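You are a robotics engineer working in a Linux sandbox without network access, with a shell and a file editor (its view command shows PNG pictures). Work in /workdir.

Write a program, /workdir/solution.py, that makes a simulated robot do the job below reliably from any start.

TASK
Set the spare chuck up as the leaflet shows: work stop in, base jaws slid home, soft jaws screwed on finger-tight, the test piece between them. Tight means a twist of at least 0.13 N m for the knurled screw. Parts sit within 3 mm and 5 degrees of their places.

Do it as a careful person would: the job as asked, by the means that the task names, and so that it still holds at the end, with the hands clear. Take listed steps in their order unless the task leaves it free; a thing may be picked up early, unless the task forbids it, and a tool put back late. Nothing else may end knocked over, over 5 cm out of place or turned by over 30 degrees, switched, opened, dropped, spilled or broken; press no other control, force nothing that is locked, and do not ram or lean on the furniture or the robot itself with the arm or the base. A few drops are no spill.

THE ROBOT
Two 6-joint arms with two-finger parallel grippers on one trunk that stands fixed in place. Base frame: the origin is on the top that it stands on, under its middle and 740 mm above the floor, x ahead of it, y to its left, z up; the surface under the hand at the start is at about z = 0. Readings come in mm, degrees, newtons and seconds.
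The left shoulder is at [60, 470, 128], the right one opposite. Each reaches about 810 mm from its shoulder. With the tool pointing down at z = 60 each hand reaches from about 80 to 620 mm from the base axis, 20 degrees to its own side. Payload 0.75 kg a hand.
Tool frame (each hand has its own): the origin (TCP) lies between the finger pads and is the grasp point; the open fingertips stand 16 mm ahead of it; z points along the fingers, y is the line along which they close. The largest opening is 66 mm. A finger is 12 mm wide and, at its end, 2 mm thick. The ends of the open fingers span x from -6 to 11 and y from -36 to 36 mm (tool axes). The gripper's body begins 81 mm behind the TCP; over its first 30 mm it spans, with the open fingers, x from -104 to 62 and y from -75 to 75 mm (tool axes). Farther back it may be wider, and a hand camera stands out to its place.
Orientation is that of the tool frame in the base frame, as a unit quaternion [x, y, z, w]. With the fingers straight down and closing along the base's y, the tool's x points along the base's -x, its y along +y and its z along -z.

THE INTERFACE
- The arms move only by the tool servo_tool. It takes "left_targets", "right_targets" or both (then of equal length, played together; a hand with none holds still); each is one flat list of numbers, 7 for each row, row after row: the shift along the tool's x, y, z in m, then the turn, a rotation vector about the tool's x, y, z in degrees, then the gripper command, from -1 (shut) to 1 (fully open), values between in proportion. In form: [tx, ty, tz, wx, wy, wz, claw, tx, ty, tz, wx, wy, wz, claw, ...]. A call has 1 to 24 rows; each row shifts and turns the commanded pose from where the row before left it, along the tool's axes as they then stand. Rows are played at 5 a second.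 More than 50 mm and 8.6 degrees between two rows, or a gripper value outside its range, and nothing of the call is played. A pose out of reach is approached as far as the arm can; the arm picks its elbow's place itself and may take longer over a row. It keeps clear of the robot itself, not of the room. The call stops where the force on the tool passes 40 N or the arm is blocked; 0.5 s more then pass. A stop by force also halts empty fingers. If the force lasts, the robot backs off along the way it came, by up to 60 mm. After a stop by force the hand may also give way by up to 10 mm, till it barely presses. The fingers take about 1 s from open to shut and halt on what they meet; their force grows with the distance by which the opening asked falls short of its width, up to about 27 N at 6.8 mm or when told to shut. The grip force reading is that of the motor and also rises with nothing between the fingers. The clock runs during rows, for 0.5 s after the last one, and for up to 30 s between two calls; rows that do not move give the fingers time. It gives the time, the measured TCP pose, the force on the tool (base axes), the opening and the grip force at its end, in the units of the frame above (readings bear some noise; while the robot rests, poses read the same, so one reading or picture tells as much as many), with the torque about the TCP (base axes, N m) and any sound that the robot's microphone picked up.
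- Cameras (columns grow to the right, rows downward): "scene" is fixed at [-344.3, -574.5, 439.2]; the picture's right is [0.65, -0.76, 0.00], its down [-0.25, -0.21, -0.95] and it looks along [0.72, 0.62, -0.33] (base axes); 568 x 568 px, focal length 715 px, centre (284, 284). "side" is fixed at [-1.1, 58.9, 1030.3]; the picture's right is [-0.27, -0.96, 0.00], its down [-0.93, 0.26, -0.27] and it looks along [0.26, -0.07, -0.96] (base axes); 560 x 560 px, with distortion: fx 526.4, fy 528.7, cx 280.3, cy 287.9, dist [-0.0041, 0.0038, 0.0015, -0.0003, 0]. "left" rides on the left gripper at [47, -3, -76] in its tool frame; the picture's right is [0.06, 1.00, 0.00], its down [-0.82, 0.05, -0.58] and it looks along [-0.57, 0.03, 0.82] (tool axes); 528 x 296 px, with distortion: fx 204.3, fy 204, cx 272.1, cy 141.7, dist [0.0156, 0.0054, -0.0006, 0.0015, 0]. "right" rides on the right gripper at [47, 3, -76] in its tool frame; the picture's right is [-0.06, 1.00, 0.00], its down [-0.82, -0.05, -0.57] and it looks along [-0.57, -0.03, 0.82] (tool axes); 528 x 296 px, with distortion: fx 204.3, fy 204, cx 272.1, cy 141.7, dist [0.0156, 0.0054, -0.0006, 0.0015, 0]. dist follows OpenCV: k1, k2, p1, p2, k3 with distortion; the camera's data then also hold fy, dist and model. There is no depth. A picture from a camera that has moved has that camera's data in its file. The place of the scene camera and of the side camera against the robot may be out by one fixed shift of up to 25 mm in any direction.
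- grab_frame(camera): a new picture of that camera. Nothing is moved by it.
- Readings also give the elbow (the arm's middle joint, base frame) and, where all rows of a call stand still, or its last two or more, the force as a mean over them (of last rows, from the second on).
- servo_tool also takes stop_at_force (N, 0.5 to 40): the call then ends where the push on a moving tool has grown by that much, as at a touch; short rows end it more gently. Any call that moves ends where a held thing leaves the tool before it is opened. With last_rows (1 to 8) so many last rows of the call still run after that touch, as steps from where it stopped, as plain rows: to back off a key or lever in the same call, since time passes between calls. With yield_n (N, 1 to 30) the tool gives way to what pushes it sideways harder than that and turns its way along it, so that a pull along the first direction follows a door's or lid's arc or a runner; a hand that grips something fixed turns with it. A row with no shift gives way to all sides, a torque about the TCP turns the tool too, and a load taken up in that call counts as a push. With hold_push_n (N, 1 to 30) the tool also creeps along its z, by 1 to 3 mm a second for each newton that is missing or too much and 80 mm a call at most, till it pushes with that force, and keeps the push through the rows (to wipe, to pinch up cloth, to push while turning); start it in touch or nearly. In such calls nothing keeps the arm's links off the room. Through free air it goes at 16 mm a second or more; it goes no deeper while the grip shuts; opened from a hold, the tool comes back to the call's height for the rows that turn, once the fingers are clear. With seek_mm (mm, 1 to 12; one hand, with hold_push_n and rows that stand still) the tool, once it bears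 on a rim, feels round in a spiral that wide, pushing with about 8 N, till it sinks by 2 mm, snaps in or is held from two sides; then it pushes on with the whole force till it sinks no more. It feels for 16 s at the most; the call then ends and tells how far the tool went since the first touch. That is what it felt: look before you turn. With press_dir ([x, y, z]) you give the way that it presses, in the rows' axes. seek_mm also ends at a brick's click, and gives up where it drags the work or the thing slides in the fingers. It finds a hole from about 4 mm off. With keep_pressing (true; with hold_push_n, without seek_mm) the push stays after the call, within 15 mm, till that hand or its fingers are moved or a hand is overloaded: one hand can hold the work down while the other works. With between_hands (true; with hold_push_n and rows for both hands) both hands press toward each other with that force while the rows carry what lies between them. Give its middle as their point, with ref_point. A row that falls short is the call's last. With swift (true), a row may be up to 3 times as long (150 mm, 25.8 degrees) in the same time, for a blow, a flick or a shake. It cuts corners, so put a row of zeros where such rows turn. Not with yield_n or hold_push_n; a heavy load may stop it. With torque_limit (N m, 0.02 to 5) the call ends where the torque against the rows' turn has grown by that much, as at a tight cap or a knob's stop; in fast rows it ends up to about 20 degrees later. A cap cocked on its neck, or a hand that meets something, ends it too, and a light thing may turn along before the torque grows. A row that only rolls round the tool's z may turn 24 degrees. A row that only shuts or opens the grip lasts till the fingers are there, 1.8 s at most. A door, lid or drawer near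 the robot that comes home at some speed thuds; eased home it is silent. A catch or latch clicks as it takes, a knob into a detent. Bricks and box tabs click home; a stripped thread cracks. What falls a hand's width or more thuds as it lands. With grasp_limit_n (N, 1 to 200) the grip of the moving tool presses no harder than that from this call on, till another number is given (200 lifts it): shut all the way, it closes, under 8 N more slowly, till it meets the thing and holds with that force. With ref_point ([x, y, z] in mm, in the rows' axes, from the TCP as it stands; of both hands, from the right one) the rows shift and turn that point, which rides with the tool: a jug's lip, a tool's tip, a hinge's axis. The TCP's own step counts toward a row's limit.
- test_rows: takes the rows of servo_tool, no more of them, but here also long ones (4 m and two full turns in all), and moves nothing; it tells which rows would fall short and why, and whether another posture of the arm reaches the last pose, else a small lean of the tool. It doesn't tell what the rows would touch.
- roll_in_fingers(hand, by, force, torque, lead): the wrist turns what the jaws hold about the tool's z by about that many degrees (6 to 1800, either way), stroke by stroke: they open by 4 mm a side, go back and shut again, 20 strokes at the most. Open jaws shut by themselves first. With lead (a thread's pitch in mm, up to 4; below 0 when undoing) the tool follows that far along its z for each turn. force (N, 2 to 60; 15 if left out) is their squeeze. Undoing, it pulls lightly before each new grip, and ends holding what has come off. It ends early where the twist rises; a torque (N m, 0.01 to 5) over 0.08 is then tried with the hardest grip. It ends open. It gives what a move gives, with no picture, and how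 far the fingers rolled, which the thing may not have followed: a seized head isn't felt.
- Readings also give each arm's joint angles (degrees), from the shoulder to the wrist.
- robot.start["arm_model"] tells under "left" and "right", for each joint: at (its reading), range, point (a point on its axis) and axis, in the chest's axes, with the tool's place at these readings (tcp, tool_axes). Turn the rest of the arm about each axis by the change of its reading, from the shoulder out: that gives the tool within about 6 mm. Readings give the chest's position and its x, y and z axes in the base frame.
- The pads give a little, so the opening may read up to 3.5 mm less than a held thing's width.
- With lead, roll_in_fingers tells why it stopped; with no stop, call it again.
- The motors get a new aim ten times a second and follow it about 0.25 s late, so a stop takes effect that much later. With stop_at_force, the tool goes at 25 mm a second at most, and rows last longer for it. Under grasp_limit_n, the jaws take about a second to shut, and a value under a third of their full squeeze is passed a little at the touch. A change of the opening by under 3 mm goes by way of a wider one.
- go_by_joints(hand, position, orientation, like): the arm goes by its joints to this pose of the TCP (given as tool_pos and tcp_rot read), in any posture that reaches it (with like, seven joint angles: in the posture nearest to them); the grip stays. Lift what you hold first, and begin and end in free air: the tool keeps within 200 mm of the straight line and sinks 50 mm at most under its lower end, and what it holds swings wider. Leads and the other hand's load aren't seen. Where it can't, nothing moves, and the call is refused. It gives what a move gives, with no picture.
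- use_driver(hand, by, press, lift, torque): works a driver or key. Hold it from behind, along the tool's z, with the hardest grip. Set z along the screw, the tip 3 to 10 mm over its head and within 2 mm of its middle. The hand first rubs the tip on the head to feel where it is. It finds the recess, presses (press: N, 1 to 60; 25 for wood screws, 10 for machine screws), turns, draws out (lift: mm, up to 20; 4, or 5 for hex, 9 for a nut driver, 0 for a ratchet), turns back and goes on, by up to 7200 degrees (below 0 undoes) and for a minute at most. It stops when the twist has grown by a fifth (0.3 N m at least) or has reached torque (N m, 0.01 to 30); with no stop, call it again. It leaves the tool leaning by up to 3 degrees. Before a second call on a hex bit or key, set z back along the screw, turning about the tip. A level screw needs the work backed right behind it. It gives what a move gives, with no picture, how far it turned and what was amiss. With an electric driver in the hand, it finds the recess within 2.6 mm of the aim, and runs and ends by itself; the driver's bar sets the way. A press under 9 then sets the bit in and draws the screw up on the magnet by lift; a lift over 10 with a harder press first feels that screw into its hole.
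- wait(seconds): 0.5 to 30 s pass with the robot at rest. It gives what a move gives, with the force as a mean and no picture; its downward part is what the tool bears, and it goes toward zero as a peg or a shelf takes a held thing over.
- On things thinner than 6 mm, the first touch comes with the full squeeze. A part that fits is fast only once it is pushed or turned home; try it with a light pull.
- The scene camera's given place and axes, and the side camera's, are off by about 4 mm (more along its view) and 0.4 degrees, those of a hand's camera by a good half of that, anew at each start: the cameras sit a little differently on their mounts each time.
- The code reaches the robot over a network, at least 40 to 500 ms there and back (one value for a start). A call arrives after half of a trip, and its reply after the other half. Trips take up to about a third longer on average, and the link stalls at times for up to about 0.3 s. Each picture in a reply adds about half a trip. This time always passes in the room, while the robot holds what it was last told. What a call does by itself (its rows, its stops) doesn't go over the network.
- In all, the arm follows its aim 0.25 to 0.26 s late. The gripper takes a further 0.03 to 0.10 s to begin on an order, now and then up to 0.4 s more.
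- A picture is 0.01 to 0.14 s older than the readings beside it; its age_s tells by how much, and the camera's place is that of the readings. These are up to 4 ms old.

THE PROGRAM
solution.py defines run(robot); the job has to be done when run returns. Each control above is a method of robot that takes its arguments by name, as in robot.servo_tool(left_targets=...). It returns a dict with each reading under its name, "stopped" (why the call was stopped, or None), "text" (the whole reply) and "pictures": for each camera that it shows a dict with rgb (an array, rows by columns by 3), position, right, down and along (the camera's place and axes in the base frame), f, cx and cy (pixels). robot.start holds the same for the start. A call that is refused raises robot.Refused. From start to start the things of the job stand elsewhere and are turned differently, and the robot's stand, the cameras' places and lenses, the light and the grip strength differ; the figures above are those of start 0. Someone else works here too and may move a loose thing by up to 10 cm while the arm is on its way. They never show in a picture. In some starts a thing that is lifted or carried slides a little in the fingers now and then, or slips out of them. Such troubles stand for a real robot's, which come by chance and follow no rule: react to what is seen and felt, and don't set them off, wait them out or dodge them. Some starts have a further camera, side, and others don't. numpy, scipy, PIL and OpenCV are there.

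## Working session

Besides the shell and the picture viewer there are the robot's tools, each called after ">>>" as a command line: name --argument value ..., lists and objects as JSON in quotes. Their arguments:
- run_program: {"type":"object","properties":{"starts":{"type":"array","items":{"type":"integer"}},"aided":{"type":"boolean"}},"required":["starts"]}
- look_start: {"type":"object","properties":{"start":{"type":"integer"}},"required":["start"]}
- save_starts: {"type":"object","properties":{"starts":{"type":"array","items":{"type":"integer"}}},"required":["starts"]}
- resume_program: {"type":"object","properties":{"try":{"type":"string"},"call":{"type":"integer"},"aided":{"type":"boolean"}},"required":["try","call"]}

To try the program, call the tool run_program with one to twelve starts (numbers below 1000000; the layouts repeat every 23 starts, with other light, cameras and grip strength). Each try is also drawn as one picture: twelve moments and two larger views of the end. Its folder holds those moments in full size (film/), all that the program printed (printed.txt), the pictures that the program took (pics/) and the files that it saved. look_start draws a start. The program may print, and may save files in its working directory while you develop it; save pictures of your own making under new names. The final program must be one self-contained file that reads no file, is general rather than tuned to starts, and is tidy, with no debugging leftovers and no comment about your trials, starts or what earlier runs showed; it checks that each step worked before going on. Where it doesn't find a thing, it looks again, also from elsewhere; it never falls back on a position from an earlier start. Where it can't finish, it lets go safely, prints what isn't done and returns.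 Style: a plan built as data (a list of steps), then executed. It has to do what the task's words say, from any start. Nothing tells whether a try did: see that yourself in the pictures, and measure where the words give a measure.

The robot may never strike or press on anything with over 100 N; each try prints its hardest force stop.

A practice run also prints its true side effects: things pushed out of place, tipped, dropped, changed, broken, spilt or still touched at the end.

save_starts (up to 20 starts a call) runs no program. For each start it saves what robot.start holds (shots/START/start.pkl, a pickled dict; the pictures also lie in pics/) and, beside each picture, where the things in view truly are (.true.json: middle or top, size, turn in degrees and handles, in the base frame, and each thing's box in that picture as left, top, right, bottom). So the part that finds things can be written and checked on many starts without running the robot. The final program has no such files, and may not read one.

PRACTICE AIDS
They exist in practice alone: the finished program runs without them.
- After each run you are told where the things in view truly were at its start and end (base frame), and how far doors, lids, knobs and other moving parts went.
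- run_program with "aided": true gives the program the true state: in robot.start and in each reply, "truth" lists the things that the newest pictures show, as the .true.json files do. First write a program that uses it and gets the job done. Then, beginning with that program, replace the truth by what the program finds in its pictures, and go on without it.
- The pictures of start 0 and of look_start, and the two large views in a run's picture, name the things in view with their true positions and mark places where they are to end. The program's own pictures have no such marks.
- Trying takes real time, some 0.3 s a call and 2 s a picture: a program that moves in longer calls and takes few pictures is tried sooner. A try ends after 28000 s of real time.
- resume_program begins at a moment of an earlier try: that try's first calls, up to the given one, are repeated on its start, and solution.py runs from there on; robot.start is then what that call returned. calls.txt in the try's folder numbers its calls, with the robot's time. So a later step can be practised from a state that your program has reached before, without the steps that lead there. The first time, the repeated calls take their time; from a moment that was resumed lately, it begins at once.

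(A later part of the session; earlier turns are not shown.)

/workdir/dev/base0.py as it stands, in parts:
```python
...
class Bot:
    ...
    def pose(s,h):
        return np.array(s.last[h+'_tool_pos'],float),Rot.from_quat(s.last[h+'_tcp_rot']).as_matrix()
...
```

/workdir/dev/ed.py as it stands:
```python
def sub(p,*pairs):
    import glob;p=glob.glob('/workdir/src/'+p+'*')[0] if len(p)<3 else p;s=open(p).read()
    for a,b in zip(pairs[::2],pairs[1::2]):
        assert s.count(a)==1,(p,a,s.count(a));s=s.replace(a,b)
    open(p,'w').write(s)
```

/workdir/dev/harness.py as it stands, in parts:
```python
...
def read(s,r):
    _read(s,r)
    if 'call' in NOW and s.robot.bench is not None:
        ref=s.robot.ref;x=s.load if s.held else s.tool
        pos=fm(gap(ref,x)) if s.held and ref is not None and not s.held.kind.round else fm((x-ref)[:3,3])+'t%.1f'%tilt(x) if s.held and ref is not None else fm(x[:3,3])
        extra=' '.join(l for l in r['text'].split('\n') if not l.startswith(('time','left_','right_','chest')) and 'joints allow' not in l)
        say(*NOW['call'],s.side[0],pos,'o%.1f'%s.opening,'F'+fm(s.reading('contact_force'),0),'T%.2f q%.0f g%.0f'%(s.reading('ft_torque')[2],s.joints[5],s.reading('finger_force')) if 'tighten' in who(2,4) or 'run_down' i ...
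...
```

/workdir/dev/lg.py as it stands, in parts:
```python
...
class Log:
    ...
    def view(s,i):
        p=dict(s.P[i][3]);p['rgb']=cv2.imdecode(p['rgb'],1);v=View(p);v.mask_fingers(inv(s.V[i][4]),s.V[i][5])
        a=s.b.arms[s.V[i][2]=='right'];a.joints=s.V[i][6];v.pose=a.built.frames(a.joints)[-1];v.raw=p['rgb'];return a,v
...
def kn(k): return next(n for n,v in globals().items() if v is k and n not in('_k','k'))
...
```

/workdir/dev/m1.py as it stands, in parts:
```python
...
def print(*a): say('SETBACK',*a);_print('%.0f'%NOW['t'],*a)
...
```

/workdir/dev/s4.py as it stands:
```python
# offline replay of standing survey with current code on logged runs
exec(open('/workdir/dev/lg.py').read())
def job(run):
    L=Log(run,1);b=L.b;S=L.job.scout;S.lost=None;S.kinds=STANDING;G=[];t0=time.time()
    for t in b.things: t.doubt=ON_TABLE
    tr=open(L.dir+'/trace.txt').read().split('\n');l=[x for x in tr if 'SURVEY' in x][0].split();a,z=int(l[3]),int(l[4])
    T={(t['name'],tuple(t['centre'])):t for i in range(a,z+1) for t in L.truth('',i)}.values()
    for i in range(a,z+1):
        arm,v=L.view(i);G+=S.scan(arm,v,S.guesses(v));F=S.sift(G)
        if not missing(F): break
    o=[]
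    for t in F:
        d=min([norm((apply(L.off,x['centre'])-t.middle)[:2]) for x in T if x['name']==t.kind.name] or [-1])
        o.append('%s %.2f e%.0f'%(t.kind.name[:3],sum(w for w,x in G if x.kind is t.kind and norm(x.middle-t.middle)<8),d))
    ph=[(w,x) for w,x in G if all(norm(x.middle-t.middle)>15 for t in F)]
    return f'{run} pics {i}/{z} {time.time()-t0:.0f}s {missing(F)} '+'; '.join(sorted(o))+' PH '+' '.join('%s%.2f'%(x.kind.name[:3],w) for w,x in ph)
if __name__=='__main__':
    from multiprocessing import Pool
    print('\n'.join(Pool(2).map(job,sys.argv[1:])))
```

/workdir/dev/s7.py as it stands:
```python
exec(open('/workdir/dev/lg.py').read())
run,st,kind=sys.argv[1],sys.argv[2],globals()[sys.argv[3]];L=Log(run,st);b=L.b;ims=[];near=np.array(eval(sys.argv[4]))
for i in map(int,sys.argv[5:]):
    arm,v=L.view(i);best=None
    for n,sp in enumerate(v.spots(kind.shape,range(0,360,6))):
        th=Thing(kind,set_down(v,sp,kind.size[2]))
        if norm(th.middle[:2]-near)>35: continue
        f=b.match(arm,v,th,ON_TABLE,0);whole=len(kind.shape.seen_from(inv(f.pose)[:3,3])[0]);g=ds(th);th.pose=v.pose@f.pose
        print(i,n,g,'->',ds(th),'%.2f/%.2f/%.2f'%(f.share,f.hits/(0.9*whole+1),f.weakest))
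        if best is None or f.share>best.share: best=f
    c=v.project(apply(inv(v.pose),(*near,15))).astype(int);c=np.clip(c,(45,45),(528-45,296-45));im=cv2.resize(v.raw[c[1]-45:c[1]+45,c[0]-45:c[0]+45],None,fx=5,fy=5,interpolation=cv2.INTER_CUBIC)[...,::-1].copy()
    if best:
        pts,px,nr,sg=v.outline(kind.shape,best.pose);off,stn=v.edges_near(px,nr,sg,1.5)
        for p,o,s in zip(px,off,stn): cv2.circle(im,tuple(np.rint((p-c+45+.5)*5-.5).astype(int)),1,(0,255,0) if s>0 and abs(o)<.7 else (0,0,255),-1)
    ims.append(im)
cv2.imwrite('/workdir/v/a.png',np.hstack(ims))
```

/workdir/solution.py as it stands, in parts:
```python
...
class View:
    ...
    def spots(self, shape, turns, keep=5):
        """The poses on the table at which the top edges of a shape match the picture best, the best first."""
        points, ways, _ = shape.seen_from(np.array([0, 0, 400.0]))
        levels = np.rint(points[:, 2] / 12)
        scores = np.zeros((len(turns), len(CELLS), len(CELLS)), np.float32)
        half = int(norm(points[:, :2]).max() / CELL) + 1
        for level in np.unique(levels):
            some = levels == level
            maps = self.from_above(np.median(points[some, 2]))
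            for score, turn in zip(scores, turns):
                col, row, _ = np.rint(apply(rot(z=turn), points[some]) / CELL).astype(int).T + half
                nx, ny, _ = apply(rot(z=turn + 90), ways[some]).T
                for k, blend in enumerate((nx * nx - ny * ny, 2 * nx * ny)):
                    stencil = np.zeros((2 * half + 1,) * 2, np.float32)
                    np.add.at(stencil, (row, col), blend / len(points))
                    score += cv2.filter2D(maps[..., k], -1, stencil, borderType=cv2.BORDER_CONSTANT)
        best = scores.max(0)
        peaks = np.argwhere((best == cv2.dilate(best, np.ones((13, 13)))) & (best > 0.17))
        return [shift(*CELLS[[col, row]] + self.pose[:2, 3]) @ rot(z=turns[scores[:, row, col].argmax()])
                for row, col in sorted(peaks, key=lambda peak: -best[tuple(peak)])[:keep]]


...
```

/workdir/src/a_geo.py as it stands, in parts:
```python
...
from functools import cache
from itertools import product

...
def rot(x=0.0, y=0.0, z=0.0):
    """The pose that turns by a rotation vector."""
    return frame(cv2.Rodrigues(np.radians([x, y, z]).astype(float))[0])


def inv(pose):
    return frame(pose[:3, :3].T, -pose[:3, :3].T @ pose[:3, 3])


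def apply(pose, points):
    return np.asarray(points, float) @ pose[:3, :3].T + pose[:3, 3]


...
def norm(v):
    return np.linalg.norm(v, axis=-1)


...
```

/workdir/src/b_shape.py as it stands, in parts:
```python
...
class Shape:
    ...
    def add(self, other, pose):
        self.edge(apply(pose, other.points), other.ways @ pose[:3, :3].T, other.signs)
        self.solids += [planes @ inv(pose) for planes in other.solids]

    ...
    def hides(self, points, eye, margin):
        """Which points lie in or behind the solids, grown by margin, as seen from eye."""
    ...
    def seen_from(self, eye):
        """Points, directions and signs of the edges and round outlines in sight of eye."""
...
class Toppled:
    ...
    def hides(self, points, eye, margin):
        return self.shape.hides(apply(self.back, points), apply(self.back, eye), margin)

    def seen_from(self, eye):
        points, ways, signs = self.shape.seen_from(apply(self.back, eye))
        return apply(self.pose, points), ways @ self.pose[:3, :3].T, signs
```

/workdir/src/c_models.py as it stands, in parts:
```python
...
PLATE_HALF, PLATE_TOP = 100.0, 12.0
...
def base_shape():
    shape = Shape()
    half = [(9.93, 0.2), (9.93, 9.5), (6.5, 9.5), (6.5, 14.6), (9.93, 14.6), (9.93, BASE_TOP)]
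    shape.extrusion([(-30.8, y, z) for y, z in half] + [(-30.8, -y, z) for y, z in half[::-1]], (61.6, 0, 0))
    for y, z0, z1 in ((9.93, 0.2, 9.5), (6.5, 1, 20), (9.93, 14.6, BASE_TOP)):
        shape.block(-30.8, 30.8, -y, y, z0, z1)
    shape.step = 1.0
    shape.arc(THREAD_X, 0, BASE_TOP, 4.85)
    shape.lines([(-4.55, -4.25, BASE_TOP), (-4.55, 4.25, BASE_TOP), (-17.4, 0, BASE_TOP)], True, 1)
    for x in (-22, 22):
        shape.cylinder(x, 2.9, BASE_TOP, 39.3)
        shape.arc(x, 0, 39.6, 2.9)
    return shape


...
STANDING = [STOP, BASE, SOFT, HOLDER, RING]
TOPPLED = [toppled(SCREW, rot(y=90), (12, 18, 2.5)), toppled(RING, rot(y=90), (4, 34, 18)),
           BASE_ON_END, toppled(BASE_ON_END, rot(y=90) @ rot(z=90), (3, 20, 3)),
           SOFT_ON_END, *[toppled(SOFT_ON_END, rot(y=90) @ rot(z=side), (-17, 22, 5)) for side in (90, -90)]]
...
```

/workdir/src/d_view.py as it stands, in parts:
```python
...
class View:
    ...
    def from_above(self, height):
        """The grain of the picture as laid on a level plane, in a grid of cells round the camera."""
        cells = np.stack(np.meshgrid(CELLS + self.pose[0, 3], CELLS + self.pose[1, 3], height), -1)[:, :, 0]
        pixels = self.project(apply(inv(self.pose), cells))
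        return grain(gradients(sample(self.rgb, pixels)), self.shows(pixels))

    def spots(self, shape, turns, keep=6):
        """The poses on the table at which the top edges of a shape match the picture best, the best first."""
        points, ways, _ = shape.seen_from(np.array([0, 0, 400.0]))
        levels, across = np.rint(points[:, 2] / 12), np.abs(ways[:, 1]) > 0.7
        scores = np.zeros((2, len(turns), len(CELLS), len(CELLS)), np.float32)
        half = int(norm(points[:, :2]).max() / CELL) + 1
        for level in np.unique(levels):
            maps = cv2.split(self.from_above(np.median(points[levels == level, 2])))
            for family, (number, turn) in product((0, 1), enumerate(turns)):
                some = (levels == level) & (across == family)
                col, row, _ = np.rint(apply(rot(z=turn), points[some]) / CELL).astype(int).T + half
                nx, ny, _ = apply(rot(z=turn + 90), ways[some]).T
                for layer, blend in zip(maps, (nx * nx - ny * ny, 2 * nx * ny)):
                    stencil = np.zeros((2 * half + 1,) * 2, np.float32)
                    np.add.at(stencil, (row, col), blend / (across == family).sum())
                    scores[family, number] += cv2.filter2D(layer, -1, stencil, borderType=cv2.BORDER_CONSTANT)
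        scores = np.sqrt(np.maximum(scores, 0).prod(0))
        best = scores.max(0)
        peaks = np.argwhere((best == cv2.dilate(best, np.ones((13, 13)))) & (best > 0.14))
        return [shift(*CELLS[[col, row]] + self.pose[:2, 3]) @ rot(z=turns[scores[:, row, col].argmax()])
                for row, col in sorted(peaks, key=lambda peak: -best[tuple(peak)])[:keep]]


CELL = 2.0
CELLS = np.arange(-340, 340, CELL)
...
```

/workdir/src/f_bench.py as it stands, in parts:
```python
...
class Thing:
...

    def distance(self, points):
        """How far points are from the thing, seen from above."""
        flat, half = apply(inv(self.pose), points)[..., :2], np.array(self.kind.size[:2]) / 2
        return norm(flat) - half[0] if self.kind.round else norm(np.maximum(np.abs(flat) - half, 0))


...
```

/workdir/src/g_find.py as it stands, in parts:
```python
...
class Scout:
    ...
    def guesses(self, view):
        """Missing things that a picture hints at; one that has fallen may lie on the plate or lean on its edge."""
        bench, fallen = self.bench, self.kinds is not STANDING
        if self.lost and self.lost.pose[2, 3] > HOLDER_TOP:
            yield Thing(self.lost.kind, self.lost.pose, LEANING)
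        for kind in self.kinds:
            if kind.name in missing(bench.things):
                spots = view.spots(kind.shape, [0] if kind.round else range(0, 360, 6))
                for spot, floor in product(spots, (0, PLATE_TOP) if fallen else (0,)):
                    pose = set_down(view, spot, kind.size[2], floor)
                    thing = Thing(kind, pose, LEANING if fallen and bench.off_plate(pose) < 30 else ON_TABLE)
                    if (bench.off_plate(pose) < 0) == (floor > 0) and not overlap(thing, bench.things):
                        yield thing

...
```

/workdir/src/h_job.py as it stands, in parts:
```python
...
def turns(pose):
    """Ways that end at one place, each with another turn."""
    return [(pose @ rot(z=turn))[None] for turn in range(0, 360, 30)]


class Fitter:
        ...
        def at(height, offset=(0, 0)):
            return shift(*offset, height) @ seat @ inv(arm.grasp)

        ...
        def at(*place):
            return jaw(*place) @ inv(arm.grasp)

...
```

View /workdir/v/a.png

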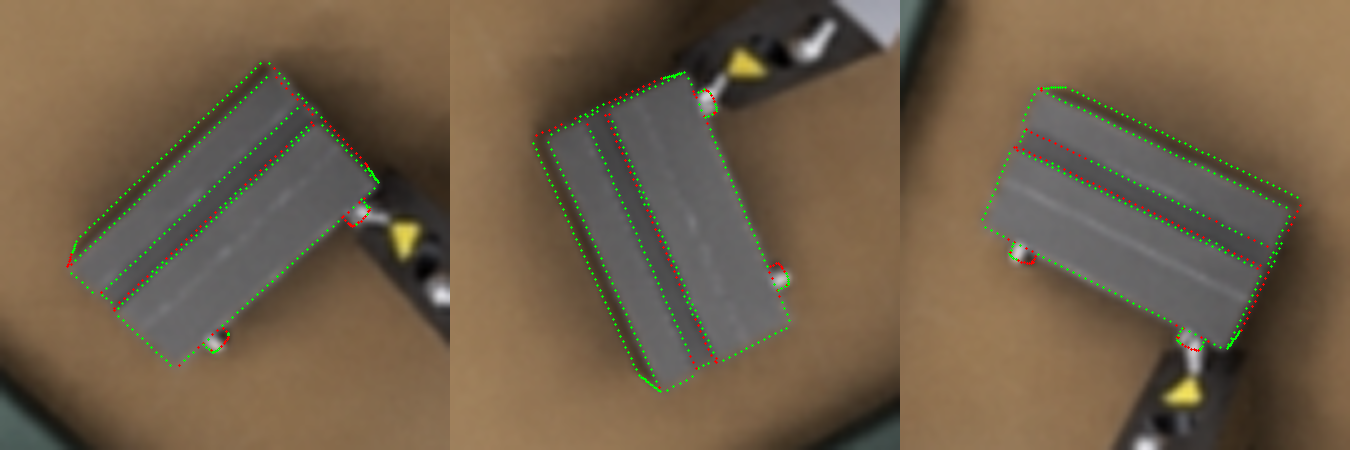

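```bash
cd /workdir && time python3 dev/s6.py; time python3 dev/s4.py 020s1 020s13 020s2 020s20 020s3 020s6 020s8 020s9
```

```text
021s4 0 base jaw 28s TOPPLED3 [336. 180.   0.] 90 t0 0.64 e4 | BASE 0.08@33,18 TOPPLED3 0.04@36,28
021s4 1 base jaw 29s TOPPLED3 [334. 179.   0.] 90 t0 0.69 e3 | TOPPLED3 0.05@26,11
021s4 2 soft jaw 48s SOFT [ 240. -161.    0.] 31 t0 1.12 e1 | TOPPLED6 0.07@44,-15
021s4 3 soft jaw 48s SOFT_ON_END [ 187. -247.    0.] -0 t0 1.12 e1; SOFT [ 240. -160.    0.] 32 t0 0.78 e2 | TOPPLED6 0.17@20,-25 TOPPLED5 0.06@38,-24 SOFT_ON_END 0.03@17,-26
021s4 4 knurled screw 7s  | TOPPLED0 0.07@25,-31 TOPPLED0 0.05@42,-25
021s4 5 knurled screw 7s  | TOPPLED0 0.07@21,-20
021s4 6 test piece 11s TOPPLED1 [370. 254.   0.] -59 t0 0.61 e3 | 
021s8 0 base jaw 27s TOPPLED3 [279. 264.   0.] -90 t0 0.97 e3 | 
021s8 1 base jaw 28s TOPPLED3 [278. 264.   0.] -89 t0 0.73 e4 | BASE 0.08@29,27 BASE_ON_END 0.04@28,29 BASE 0.02@26,19
021s8 2 soft jaw 47s SOFT [255. -81.   0.] 61 t0 1.65 e1; SOFT_ON_END [ 264. -163.    0.] 1 t0 0.67 e1 | SOFT_ON_END 0.83@26,-7 TOPPLED6 0.02@26,-5 SOFT 0.02@27,-6 SOFT 0.02@24,-10
021s8 3 soft jaw 46s SOFT_ON_END [ 264. -163.    0.] 0 t0 1.10 e1; SOFT [255. -81.   0.] 61 t0 0.81 e1 | TOPPLED6 0.11@43,-16 SOFT_ON_END 0.04@25,-9 TOPPLED6 0.01@26,-1
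021s8 4 knurled screw 7s  | TOPPLED0 0.01@35,-27
021s8 5 knurled screw 7s TOPPLED0 [ 346. -277.    0.] -10 t0 0.36 e2 | TOPPLED0 0.06@27,-16 TOPPLED0 0.00@27,-11
021s8 6 test piece 11s TOPPLED1 [434. 360.   0.] -31 t0 0.25 e8 | 
020s1 pics 16/16 71s [] bas 0.25 e1; bas 0.67 e1; bas 0.77 e1; knu 1.13 e1; knu 1.24 e1; knu 1.41 e1; scr 1.72 e1; sof 0.38 e2; sof 0.70 e1; sof 1.16 e1; tes 1.13 e3; wor 1.95 e3 PH scr0.01 scr0.07 scr0.08 scr0.16 bas0.01 sof0.03 scr0.13 wor0.01 scr0.04 scr0.21 scr0.04 scr0.10
020s13 pics 11/11 37s [] bas 0.36 e2; bas 0.39 e1; bas 0.82 e1; knu 0.24 e4; knu 0.25 e2; knu 0.27 e1; scr 0.52 e2; sof 0.39 e2; sof 0.91 e1; sof 1.28 e1; tes 0.58 e3; wor 0.86 e1 PH scr0.05 bas0.03 tes0.10 scr0.17
020s2 pics 23/23 125s [] bas 1.16 e3; bas 1.34 e1; bas 1.92 e1; knu 0.30 e1; knu 0.31 e2; knu 0.35 e1; scr 0.20 e1; sof 2.19 e3; sof 3.34 e1; sof 4.48 e1; tes 0.97 e3; wor 1.10 e1 PH scr0.06 sof0.03 scr0.00 sof0.02 scr0.03 scr0.18 sof0.03 wor0.01
020s20 pics 15/15 71s [] bas 0.26 e1; bas 0.62 e1; bas 1.35 e1; knu 0.48 e1; knu 0.55 e1; knu 0.96 e1; scr 0.42 e1; sof 0.47 e2; sof 0.92 e1; sof 1.10 e1; tes 1.35 e1; wor 2.70 e0 PH scr0.04 sof0.00 scr0.00 scr0.02 scr0.08 scr0.09 scr0.06 scr0.07 scr0.15 scr0.05 scr0.15 scr0.04
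020s3 pics 15/15 70s ['screw holder', 'knurled screw'] bas 0.72 e2; bas 1.05 e1; bas 1.43 e2; knu 0.44 e1; sof 0.54 e1; sof 1.81 e0; sof 2.22 e1; tes 0.72 e2; wor 0.88 e3 PH sof0.05 tes0.09 scr0.10 scr0.06
020s6 pics 14/14 62s [] bas 0.30 e0; bas 0.40 e1; bas 0.46 e1; knu 0.62 e1; knu 1.23 e0; knu 1.25 e1; scr 1.11 e1; sof 0.35 e1; sof 0.72 e2; sof 1.72 e1; tes 0.81 e1; wor 1.53 e2 PH scr0.21 sof0.02 scr0.02 scr0.03 scr0.05 scr0.08 scr0.05
020s8 pics 24/24 117s [] bas 0.66 e1; bas 1.28 e1; bas 1.80 e1; knu 0.34 e2; knu 0.36 e2; knu 0.72 e1; scr 0.30 e2; sof 3.10 e1; sof 3.21 e1; sof 5.21 e1; tes 1.02 e2; wor 1.03 e1 PH sof0.12 sof0.06 scr0.00 sof0.02 sof0.07 scr0.01 scr0.02 bas0.00 sof0.00 tes0.04 tes0.01 sof0.00 sof0.09
020s9 pics 16/16 68s [] bas 0.64 e1; bas 0.96 e2; bas 1.23 e1; knu 0.47 e1; knu 0.87 e1; knu 0.89 e1; scr 0.57 e1; sof 0.61 e0; sof 0.83 e0; sof 0.91 e1; tes 1.36 e1; wor 2.45 e0 PH scr0.11 scr0.01 scr0.04 sof0.02 scr0.01 scr0.04 scr0.05 scr0.01 scr0.05
real	3m0.080s
user	5m43.871s
sys	0m4.410s

real	5m29.069s
user	10m6.102s
sys	0m10.071s
```

```bash
cd /workdir && cat > dev/s8.py <<'E'
# rank of the true spot under several scorings
exec(open('/workdir/dev/lg.py').read())
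def fam(self,shape,turns):
    points, ways, _ = shape.seen_from(np.array([0, 0, 400.0]))
    levels, across = np.rint(points[:, 2] / 12), np.abs(ways[:, 1]) > 0.7
    scores = np.zeros((2, len(turns), len(CELLS), len(CELLS)), np.float32)
    half = int(norm(points[:, :2]).max() / CELL) + 1
    for level in np.unique(levels):
        maps = cv2.split(self.from_above(np.median(points[levels == level, 2])))
        for family, (number, turn) in product((0, 1), enumerate(turns)):
            some = (levels == level) & (across == family)
            if not some.any(): continue
            col, row, _ = np.rint(apply(rot(z=turn), points[some]) / CELL).astype(int).T + half
            nx, ny, _ = apply(rot(z=turn + 90), ways[some]).T
            for layer, blend in zip(maps, (nx * nx - ny * ny, 2 * nx * ny)):
                stencil = np.zeros((2 * half + 1,) * 2, np.float32)
                np.add.at(stencil, (row, col), blend / (across == family).sum())
                scores[family, number] += cv2.filter2D(layer, -1, stencil, borderType=cv2.BORDER_CONSTANT)
    return scores,across.mean()
def hidden(b,view,point):
    return any(o.kind.shape.hides(apply(inv(o.pose), [point]), apply(inv(o.pose), view.pose[:3,3]), 2)[0] for o in b.things)
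def job(a):
    run,st,kn_,xy,pics=a;kind=globals()[kn_];L=Log(run,st);b=L.b;out=[]
    for i in pics:
        arm,v=L.view(i);turns=[0] if kind.round else range(0,360,6);S,f=fam(v,kind.shape,turns);o=[]
        for sc in (S[0]*(1-f)+S[1]*f,S.mean(0),np.sqrt(np.maximum(S,0).prod(0))):
            best=sc.max(0);peaks=np.argwhere((best==cv2.dilate(best,np.ones((13,13))))&(best>0.08));r=0;res='-'
            for row,col in sorted(peaks,key=lambda p:-best[tuple(p)]):
                p=CELLS[[col,row]]+v.pose[:2,3]
                if hidden(b,v,(*p,kind.size[2])): continue
                if norm(p-xy)<10: res='%d:%.2f@%d'%(r,best[row,col],turns[sc[:,row,col].argmax()]);break
                r+=1
            o.append(res)
        out.append(f'{i} '+' '.join(o))
    return f'{run} {kn_} f{f:.2f} '+' | '.join(out)
C=[('021s4','T','TOPPLED3',(335,179),(46,47,48)),('021s4','T','BASE_ON_END',(193,250),(49,50,51)),('021s4','T','SOFT_ON_END',(187,-247),(55,56,57)),('021s4','T','TOPPLED0',(385,-147),(58,59,60)),('021s4','T','TOPPLED0',(249,-313),(61,62,63)),('021s4','T','TOPPLED1',(371,253),(64,65,66)),
('021s8','T','TOPPLED3',(279,264),(56,57,58)),('021s8','T','TOPPLED0',(392,-215),(68,69,70)),('021s8','T','TOPPLED0',(346,-277),(71,72,73)),('021s8','T','TOPPLED1',(438,357),(74,75,76)),('021s8','T','HOLDER',(444,-198),(68,69,70)),('021s4','T','HOLDER',(428,-194),(58,59,60))]
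if __name__=='__main__':
    from multiprocessing import Pool
    print('\n'.join(Pool(2).map(job,C)))
E
time python3 dev/s8.py; python3 dev/s7.py 021s4 T BASE_ON_END 193,250 49 50 51
```

```text
021s4 TOPPLED3 f0.18 46 2:0.44@90 0:0.33@84 0:0.29@84 | 47 3:0.41@90 0:0.33@90 1:0.30@90 | 48 7:0.41@90 0:0.33@90 1:0.30@90
021s4 BASE_ON_END f0.46 49 2:0.19@204 3:0.18@204 - | 50 5:0.19@210 7:0.18@204 14:0.15@210 | 51 6:0.18@210 6:0.17@210 -
021s4 SOFT_ON_END f0.62 55 0:0.41@354 0:0.39@354 0:0.38@354 | 56 2:0.33@354 0:0.32@354 0:0.32@354 | 57 0:0.38@354 0:0.37@6 0:0.37@6
021s4 TOPPLED0 f0.29 58 1:0.23@24 - 6:0.15@168 | 59 2:0.25@24 14:0.19@6 8:0.19@6 | 60 6:0.22@30 - 9:0.16@6
021s4 TOPPLED0 f0.29 61 1:0.23@24 - 10:0.15@48 | 62 0:0.25@30 - 12:0.14@6 | 63 0:0.24@30 - 10:0.15@0
021s4 TOPPLED1 f0.45 64 0:0.41@300 0:0.42@300 0:0.41@300 | 65 0:0.40@300 0:0.41@300 0:0.39@300 | 66 0:0.42@300 0:0.43@300 0:0.41@300
021s8 TOPPLED3 f0.18 56 7:0.35@270 0:0.32@270 0:0.31@270 | 57 6:0.37@270 0:0.34@270 0:0.34@270 | 58 5:0.39@270 0:0.36@270 0:0.36@270
021s8 TOPPLED0 f0.29 68 2:0.23@6 - 7:0.15@348 | 69 3:0.22@6 13:0.16@354 8:0.15@348 | 70 2:0.23@6 - -
021s8 TOPPLED0 f0.29 71 2:0.25@348 2:0.22@348 3:0.20@348 | 72 5:0.20@354 16:0.17@12 10:0.17@12 | 73 0:0.24@354 3:0.21@348 2:0.20@348
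021s8 TOPPLED1 f0.45 74 0:0.40@330 0:0.41@330 0:0.38@330 | 75 0:0.44@330 0:0.45@330 0:0.42@330 | 76 0:0.42@330 0:0.43@330 0:0.40@330
021s8 HOLDER f0.21 68 0:0.55@96 0:0.48@96 0:0.47@96 | 69 0:0.48@96 0:0.44@96 0:0.43@96 | 70 0:0.41@96 0:0.44@96 0:0.44@96
021s4 HOLDER f0.21 58 0:0.58@60 0:0.61@60 0:0.61@60 | 59 0:0.69@66 0:0.69@60 0:0.69@60 | 60 0:0.54@66 0:0.47@60 0:0.46@60
49 2 BASE_ON_END [185. 264.   0.] 24 -> BASE_ON_END [186. 262.  -1.] 24 0.21/0.23/0.19
50 4 BASE_ON_END [188. 268.   0.] -162 -> BASE_ON_END [186. 266.  -0.] -159 0.34/0.38/0.18
51 3 BASE_ON_END [185. 267.   0.] 24 -> BASE_ON_END [186. 266.   0.] 21 0.16/0.17/0.12
real	0m50.331s
user	1m27.967s
sys	0m2.191s
```

View /workdir/v/a.png

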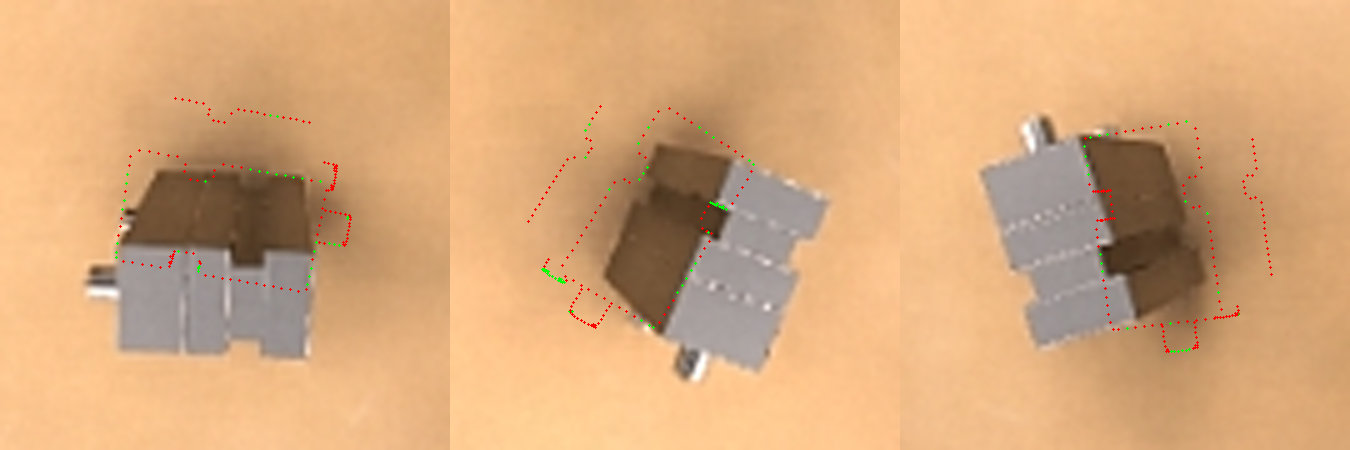

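```bash
cd /workdir && python3 - <<'E'
exec(open('dev/ed.py').read())
sub('d','''        levels, across = np.rint(points[:, 2] / 12), np.abs(ways[:, 1]) > 0.7
        scores = np.zeros((2, len(turns), len(CELLS), len(CELLS)), np.float32)
        half = int(norm(points[:, :2]).max() / CELL) + 1
        for level in np.unique(levels):
            maps = cv2.split(self.from_above(np.median(points[levels == level, 2])))
            for family, (number, turn) in product((0, 1), enumerate(turns)):
                some = (levels == level) & (across == family)
                col, row, _ = np.rint(apply(rot(z=turn), points[some]) / CELL).astype(int).T + half
                nx, ny, _ = apply(rot(z=turn + 90), ways[some]).T
                for layer, blend in zip(maps, (nx * nx - ny * ny, 2 * nx * ny)):
                    stencil = np.zeros((2 * half + 1,) * 2, np.float32)
                    np.add.at(stencil, (row, col), blend / (across == family).sum())
                    scores[family, number] += cv2.filter2D(layer, -1, stencil, borderType=cv2.BORDER_CONSTANT)
        scores = np.sqrt(np.maximum(scores, 0).prod(0))
        best = scores.max(0)
''','''        levels = np.rint(points[:, 2] / 12)
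        scores = np.zeros((len(turns), len(CELLS), len(CELLS)), np.float32)
        half = int(norm(points[:, :2]).max() / CELL) + 1
        for level in np.unique(levels):
            some = levels == level
            maps = self.from_above(np.median(points[some, 2]))
            for score, turn in zip(scores, turns):
                col, row, _ = np.rint(apply(rot(z=turn), points[some]) / CELL).astype(int).T + half
                nx, ny, _ = apply(rot(z=turn + 90), ways[some]).T
                for k, blend in enumerate((nx * nx - ny * ny, 2 * nx * ny)):
                    stencil = np.zeros((2 * half + 1,) * 2, np.float32)
                    np.add.at(stencil, (row, col), blend / len(points))
                    score += cv2.filter2D(maps[..., k], -1, stencil, borderType=cv2.BORDER_CONSTANT)
        best = scores.max(0)
''')
E
python3 - <<'E'
exec(open('/workdir/dev/lg.py').read())
ims=[]
for k in STANDING+TOPPLED:
    p,w,_=k.shape.seen_from(np.array([0,0,400.]));print(kn(k),len(p),dict(zip(*[x.tolist() for x in np.unique(np.rint(p[:,2]/12),return_counts=True)])))
    im=np.full((280,280,3),255,np.uint8)
    for q in p: cv2.circle(im,(int(140+4*q[0]),int(140-4*q[1])),2,(int(255-q[2]*4),0,int(q[2]*4)),-1)
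    ims.append(im)
cv2.imwrite('/workdir/v/a.png',np.vstack([np.hstack(ims[:6]),np.hstack(ims[6:])]))
E
```

```text
STOP 101 {0.0: 1, 2.0: 1, 3.0: 99}
BASE 215 {3.0: 215}
SOFT 201 {0.0: 2, 1.0: 145, 2.0: 54}
HOLDER 152 {2.0: 152}
RING 196 {0.0: 1, 4.0: 195}
TOPPLED0 180 {0.0: 22, 1.0: 158}
TOPPLED1 176 {2.0: 62, 3.0: 30, 4.0: 84}
BASE_ON_END 111 {0.0: 4, 1.0: 1, 3.0: 1, 4.0: 24, 5.0: 81}
TOPPLED3 346 {1.0: 152, 2.0: 194}
SOFT_ON_END 147 {0.0: 2, 2.0: 50, 3.0: 26, 4.0: 9, 5.0: 60}
TOPPLED5 207 {-0.0: 38, 1.0: 51, 2.0: 118}
TOPPLED6 208 {-0.0: 39, 1.0: 51, 2.0: 118}
```

View /workdir/v/a.png

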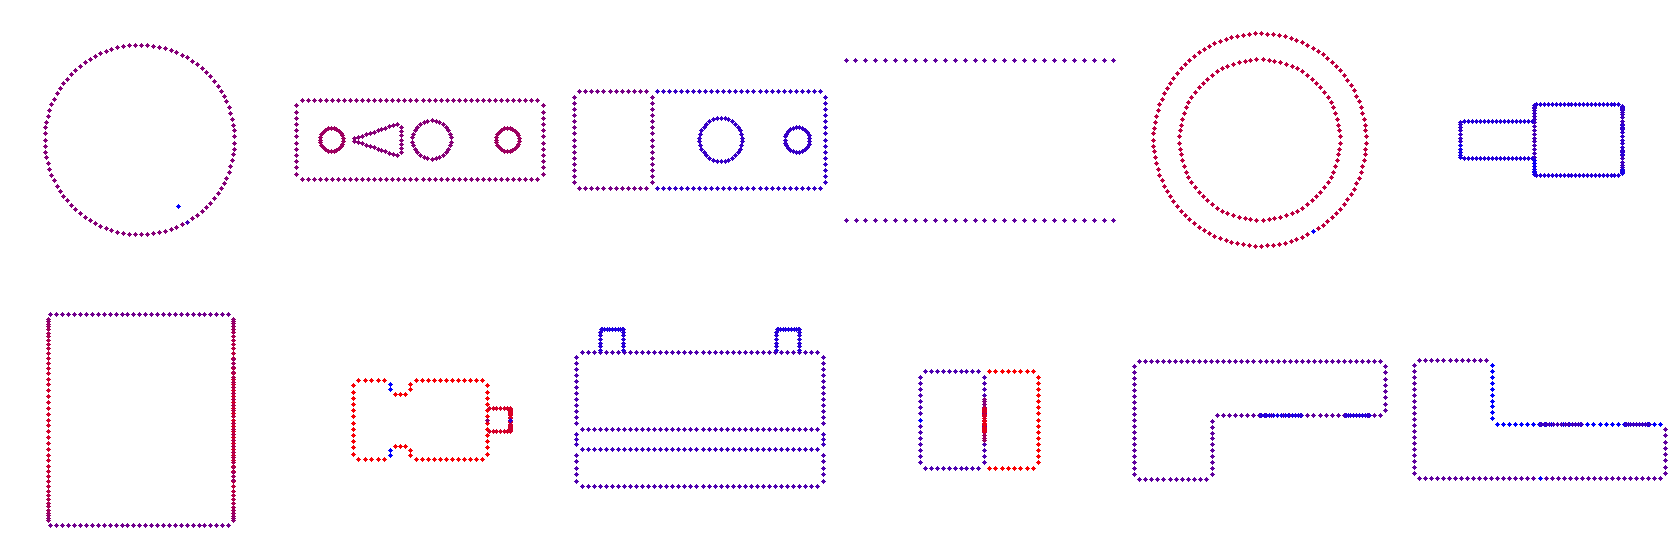

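```bash
cd /workdir && sed -i 's/v.spots(kind.shape,range(0,360,6))/v.spots(kind.shape,range(0,360,6),25)/' dev/s7.py && python3 dev/s7.py 021s4 T BASE_ON_END 193,250 49 50 51
```

```text
49 2 BASE_ON_END [193. 250.   0.] -156 -> BASE_ON_END [193. 250.  -0.] -149 0.63/0.69/0.50
49 5 BASE_ON_END [185. 266.   0.] 24 -> BASE_ON_END [184. 264.  -0.] 33 0.29/0.32/0.24
50 5 BASE_ON_END [194. 250.   0.] -150 -> BASE_ON_END [193. 249.   0.] -149 0.70/0.78/0.60
50 8 BASE_ON_END [188. 266.   0.] -168 -> BASE_ON_END [186. 266.  -0.] -160 0.37/0.41/0.18
51 6 BASE_ON_END [193. 249.   0.] -150 -> BASE_ON_END [193. 250.  -0.] -149 0.73/0.81/0.64
51 7 BASE_ON_END [185. 267.   0.] 24 -> BASE_ON_END [186. 266.   0.] 21 0.16/0.17/0.12
```

View /workdir/v/a.png

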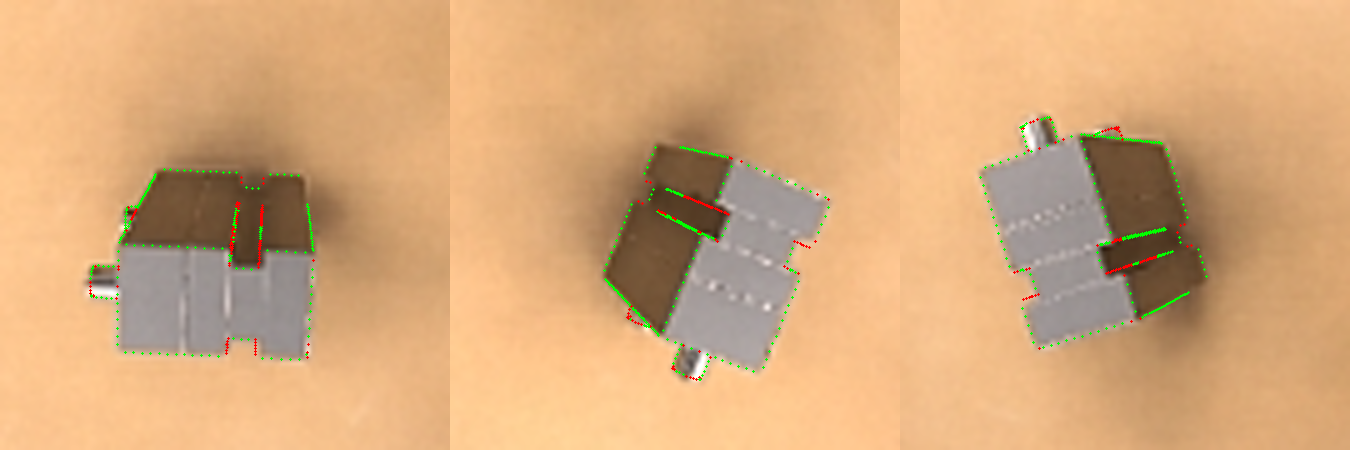

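```bash
cd /workdir && python3 - <<'E'
exec(open('dev/ed.py').read())
sub('d',"def spots(self, shape, turns, keep=6):","def spots(self, shape, turns):","key=lambda peak: -best[tuple(peak)])[:keep]]","key=lambda peak: -best[tuple(peak)])]")
sub('c',"(9.93, 9.5), (6.5, 9.5)","(9.93, 8.5), (6.5, 8.5)","(9.93, 0.2, 9.5)","(9.93, 0.2, 8.5)")
sub('a',"from itertools import product","from itertools import islice, product")
sub('f','''    def distance(self, points):
''','''    def hides(self, point, view):
        back = inv(self.pose)
        return self.kind.shape.hides(apply(back, [point]), apply(back, view.pose[:3, 3]), 0)[0]

    def distance(self, points):
''')
sub('g','''                spots = view.spots(kind.shape, [0] if kind.round else range(0, 360, 6))
                for spot, floor in product(spots, (0, PLATE_TOP) if fallen else (0,)):
''','''                spots = (spot for spot in view.spots(kind.shape, [0] if kind.round else range(0, 360, 6))
                         if not any(other.hides(apply(spot, (0, 0, kind.size[2])), view) for other in bench.things))
                for spot, floor in product(islice(spots, 14 if fallen else 6), (0, PLATE_TOP) if fallen else (0,)):
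''')
sub('dev/s7.py',"v.spots(kind.shape,range(0,360,6),25)","v.spots(kind.shape,range(0,360,6))[:25]")
E
python3 dev/s7.py 021s4 T BASE_ON_END 193,250 49 50 51;python3 dev/s7.py 021s8 T TOPPLED3 282,264 56 57 58; time python3 dev/s6.py
```

```text
49 2 BASE_ON_END [193. 250.   0.] -150 -> BASE_ON_END [193. 250.  -0.] -149 0.62/0.68/0.48
49 5 BASE_ON_END [185. 266.   0.] 24 -> BASE_ON_END [184. 264.  -0.] 33 0.28/0.31/0.24
50 6 BASE_ON_END [194. 248.   0.] -156 -> BASE_ON_END [193. 249.  -0.] -149 0.84/0.93/0.78
50 8 BASE_ON_END [190. 266.   0.] -174 -> BASE_ON_END [190. 265.  -0.] 178 0.23/0.26/0.06
51 6 BASE_ON_END [193. 249.   0.] -150 -> BASE_ON_END [193. 250.  -0.] -149 0.75/0.83/0.67
51 7 BASE_ON_END [185. 267.   0.] 24 -> BASE_ON_END [186. 266.   0.] 22 0.17/0.19/0.13
56 7 TOPPLED3 [278. 265.   0.] -90 -> TOPPLED3 [278. 265.   1.] -90 0.80/0.89/0.63
56 9 TOPPLED3 [262. 265.   0.] -90 -> TOPPLED3 [264. 265.   0.] -90 0.40/0.44/0.35
57 5 TOPPLED3 [278. 265.   0.] -90 -> TOPPLED3 [279. 265.   1.] -90 0.81/0.89/0.71
57 10 TOPPLED3 [262. 265.   0.] -90 -> TOPPLED3 [263. 264.  -0.] -86 0.34/0.38/0.27
57 24 TOPPLED3 [310. 251.   0.] -96 -> TOPPLED3 [309. 252.  -0.] -98 0.19/0.21/0.16
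58 6 TOPPLED3 [279. 263.   0.] -90 -> TOPPLED3 [278. 264.   1.] -90 0.81/0.89/0.70
58 10 TOPPLED3 [263. 265.   0.] -90 -> TOPPLED3 [264. 264.  -0.] -89 0.41/0.46/0.31
021s4 0 base jaw 17s TOPPLED3 [335. 179.   0.] 90 t0 0.84 e4 | TOPPLED3 0.10@32,18 BASE 0.10@33,18
021s4 1 base jaw 17s BASE_ON_END [193. 249.   0.] -149 t0 0.95 e2; TOPPLED3 [334. 179.   0.] 90 t0 0.75 e2 | 
021s4 2 soft jaw 25s SOFT [ 240. -161.    0.] 31 t0 1.12 e1 | TOPPLED5 0.03@39,-23 TOPPLED5 0.02@38,-10 TOPPLED6 0.00@23,5
021s4 3 soft jaw 26s SOFT_ON_END [ 187. -247.    0.] -0 t0 1.12 e1; SOFT [ 240. -160.    0.] 32 t0 0.78 e2 | TOPPLED5 0.06@38,-24 SOFT_ON_END 0.03@17,-26
021s4 4 knurled screw 4s TOPPLED0 [ 385. -147.    0.] 27 t0 0.56 e1 | TOPPLED0 0.12@25,-15 TOPPLED0 0.05@42,-25
021s4 5 knurled screw 4s  | TOPPLED0 0.09@25,-31 TOPPLED0 0.09@25,-32 TOPPLED0 0.02@25,-10
021s4 6 test piece 6s TOPPLED1 [370. 254.   0.] -59 t0 0.61 e3 | 
021s8 0 base jaw 17s TOPPLED3 [279. 264.   0.] -90 t0 1.15 e3 | TOPPLED3 0.01@25,17
021s8 1 base jaw 17s TOPPLED3 [279. 264.   0.] -90 t0 0.96 e3 | BASE_ON_END 0.20@28,29 TOPPLED3 0.11@29,26 BASE 0.07@29,27 BASE 0.04@26,18
021s8 2 soft jaw 25s SOFT [255. -81.   0.] 61 t0 1.65 e1; SOFT_ON_END [ 264. -163.    0.] 1 t0 0.67 e1 | TOPPLED5 0.30@25,-7 SOFT_ON_END 0.25@24,-9 SOFT_ON_END 0.17@28,-16 TOPPLED6 0.11@28,-1
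021s8 3 soft jaw 25s SOFT_ON_END [ 264. -163.    0.] 0 t0 1.11 e1; SOFT [255. -81.   0.] 61 t0 0.81 e1 | TOPPLED6 0.15@28,-1 TOPPLED6 0.02@24,0 TOPPLED6 0.01@35,-9 SOFT_ON_END 0.01@25,-17
021s8 4 knurled screw 4s TOPPLED0 [ 392. -215.    0.] 1 t0 0.51 e1; TOPPLED0 [ 345. -277.    0.] -8 t0 0.28 e1 | TOPPLED0 0.18@42,-24 TOPPLED0 0.05@26,-12 TOPPLED0 0.03@43,-25
021s8 5 knurled screw 4s TOPPLED0 [ 346. -277.    0.] -5 t0 0.67 e1; TOPPLED0 [ 436. -254.    0.] -78 t0 0.34 e24; TOPPLED0 [ 392. -215.    0.] 3 t0 0.30 e1 | TOPPLED0 0.21@36,-28 TOPPLED0 0.10@27,-16 TOPPLED0 0.00@27,-11
021s8 6 test piece 6s TOPPLED1 [434. 360.   0.] -31 t0 0.21 e8 | 
real	1m43.219s
user	3m15.976s
sys	0m0.255s
```

```bash
cd /workdir && python3 dev/s7.py 021s4 T TOPPLED0 249,-313 61 62 63; cp v/a.png v/b.png; python3 dev/s7.py 021s8 T TOPPLED1 438,357 74 75 76; python3 -c "
import cv2,numpy as np
cv2.imwrite('v/a.png',np.vstack([cv2.imread('v/b.png'),cv2.imread('v/a.png')]))"
```

```text
61 1 TOPPLED0 [ 252. -307.    0.] 24 -> TOPPLED0 [ 249. -310.    0.] 22 0.42/0.46/0.36
62 0 TOPPLED0 [ 256. -315.    0.] 30 -> TOPPLED0 [ 255. -315.   -3.] 29 0.47/0.52/0.27
63 0 TOPPLED0 [ 251. -309.    0.] 30 -> TOPPLED0 [ 250. -309.   -3.] 26 0.50/0.55/0.37
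74 0 TOPPLED1 [434. 359.   0.] -30 -> TOPPLED1 [434. 359.  -0.] -31 0.46/0.51/0.31
74 1 TOPPLED1 [460. 343.   0.] 150 -> TOPPLED1 [462. 342.  -0.] 149 0.31/0.34/0.26
75 0 TOPPLED1 [434. 358.   0.] -30 -> TOPPLED1 [434. 360.  -1.] -31 0.55/0.61/0.45
75 1 TOPPLED1 [460. 344.   0.] 150 -> TOPPLED1 [462. 343.  -0.] 150 0.32/0.36/0.25
76 0 TOPPLED1 [435. 358.   0.] -30 -> TOPPLED1 [434. 358.  -1.] -31 0.45/0.50/0.29
76 1 TOPPLED1 [461. 342.   0.] 150 -> TOPPLED1 [462. 343.  -0.] 152 0.35/0.38/0.29
```

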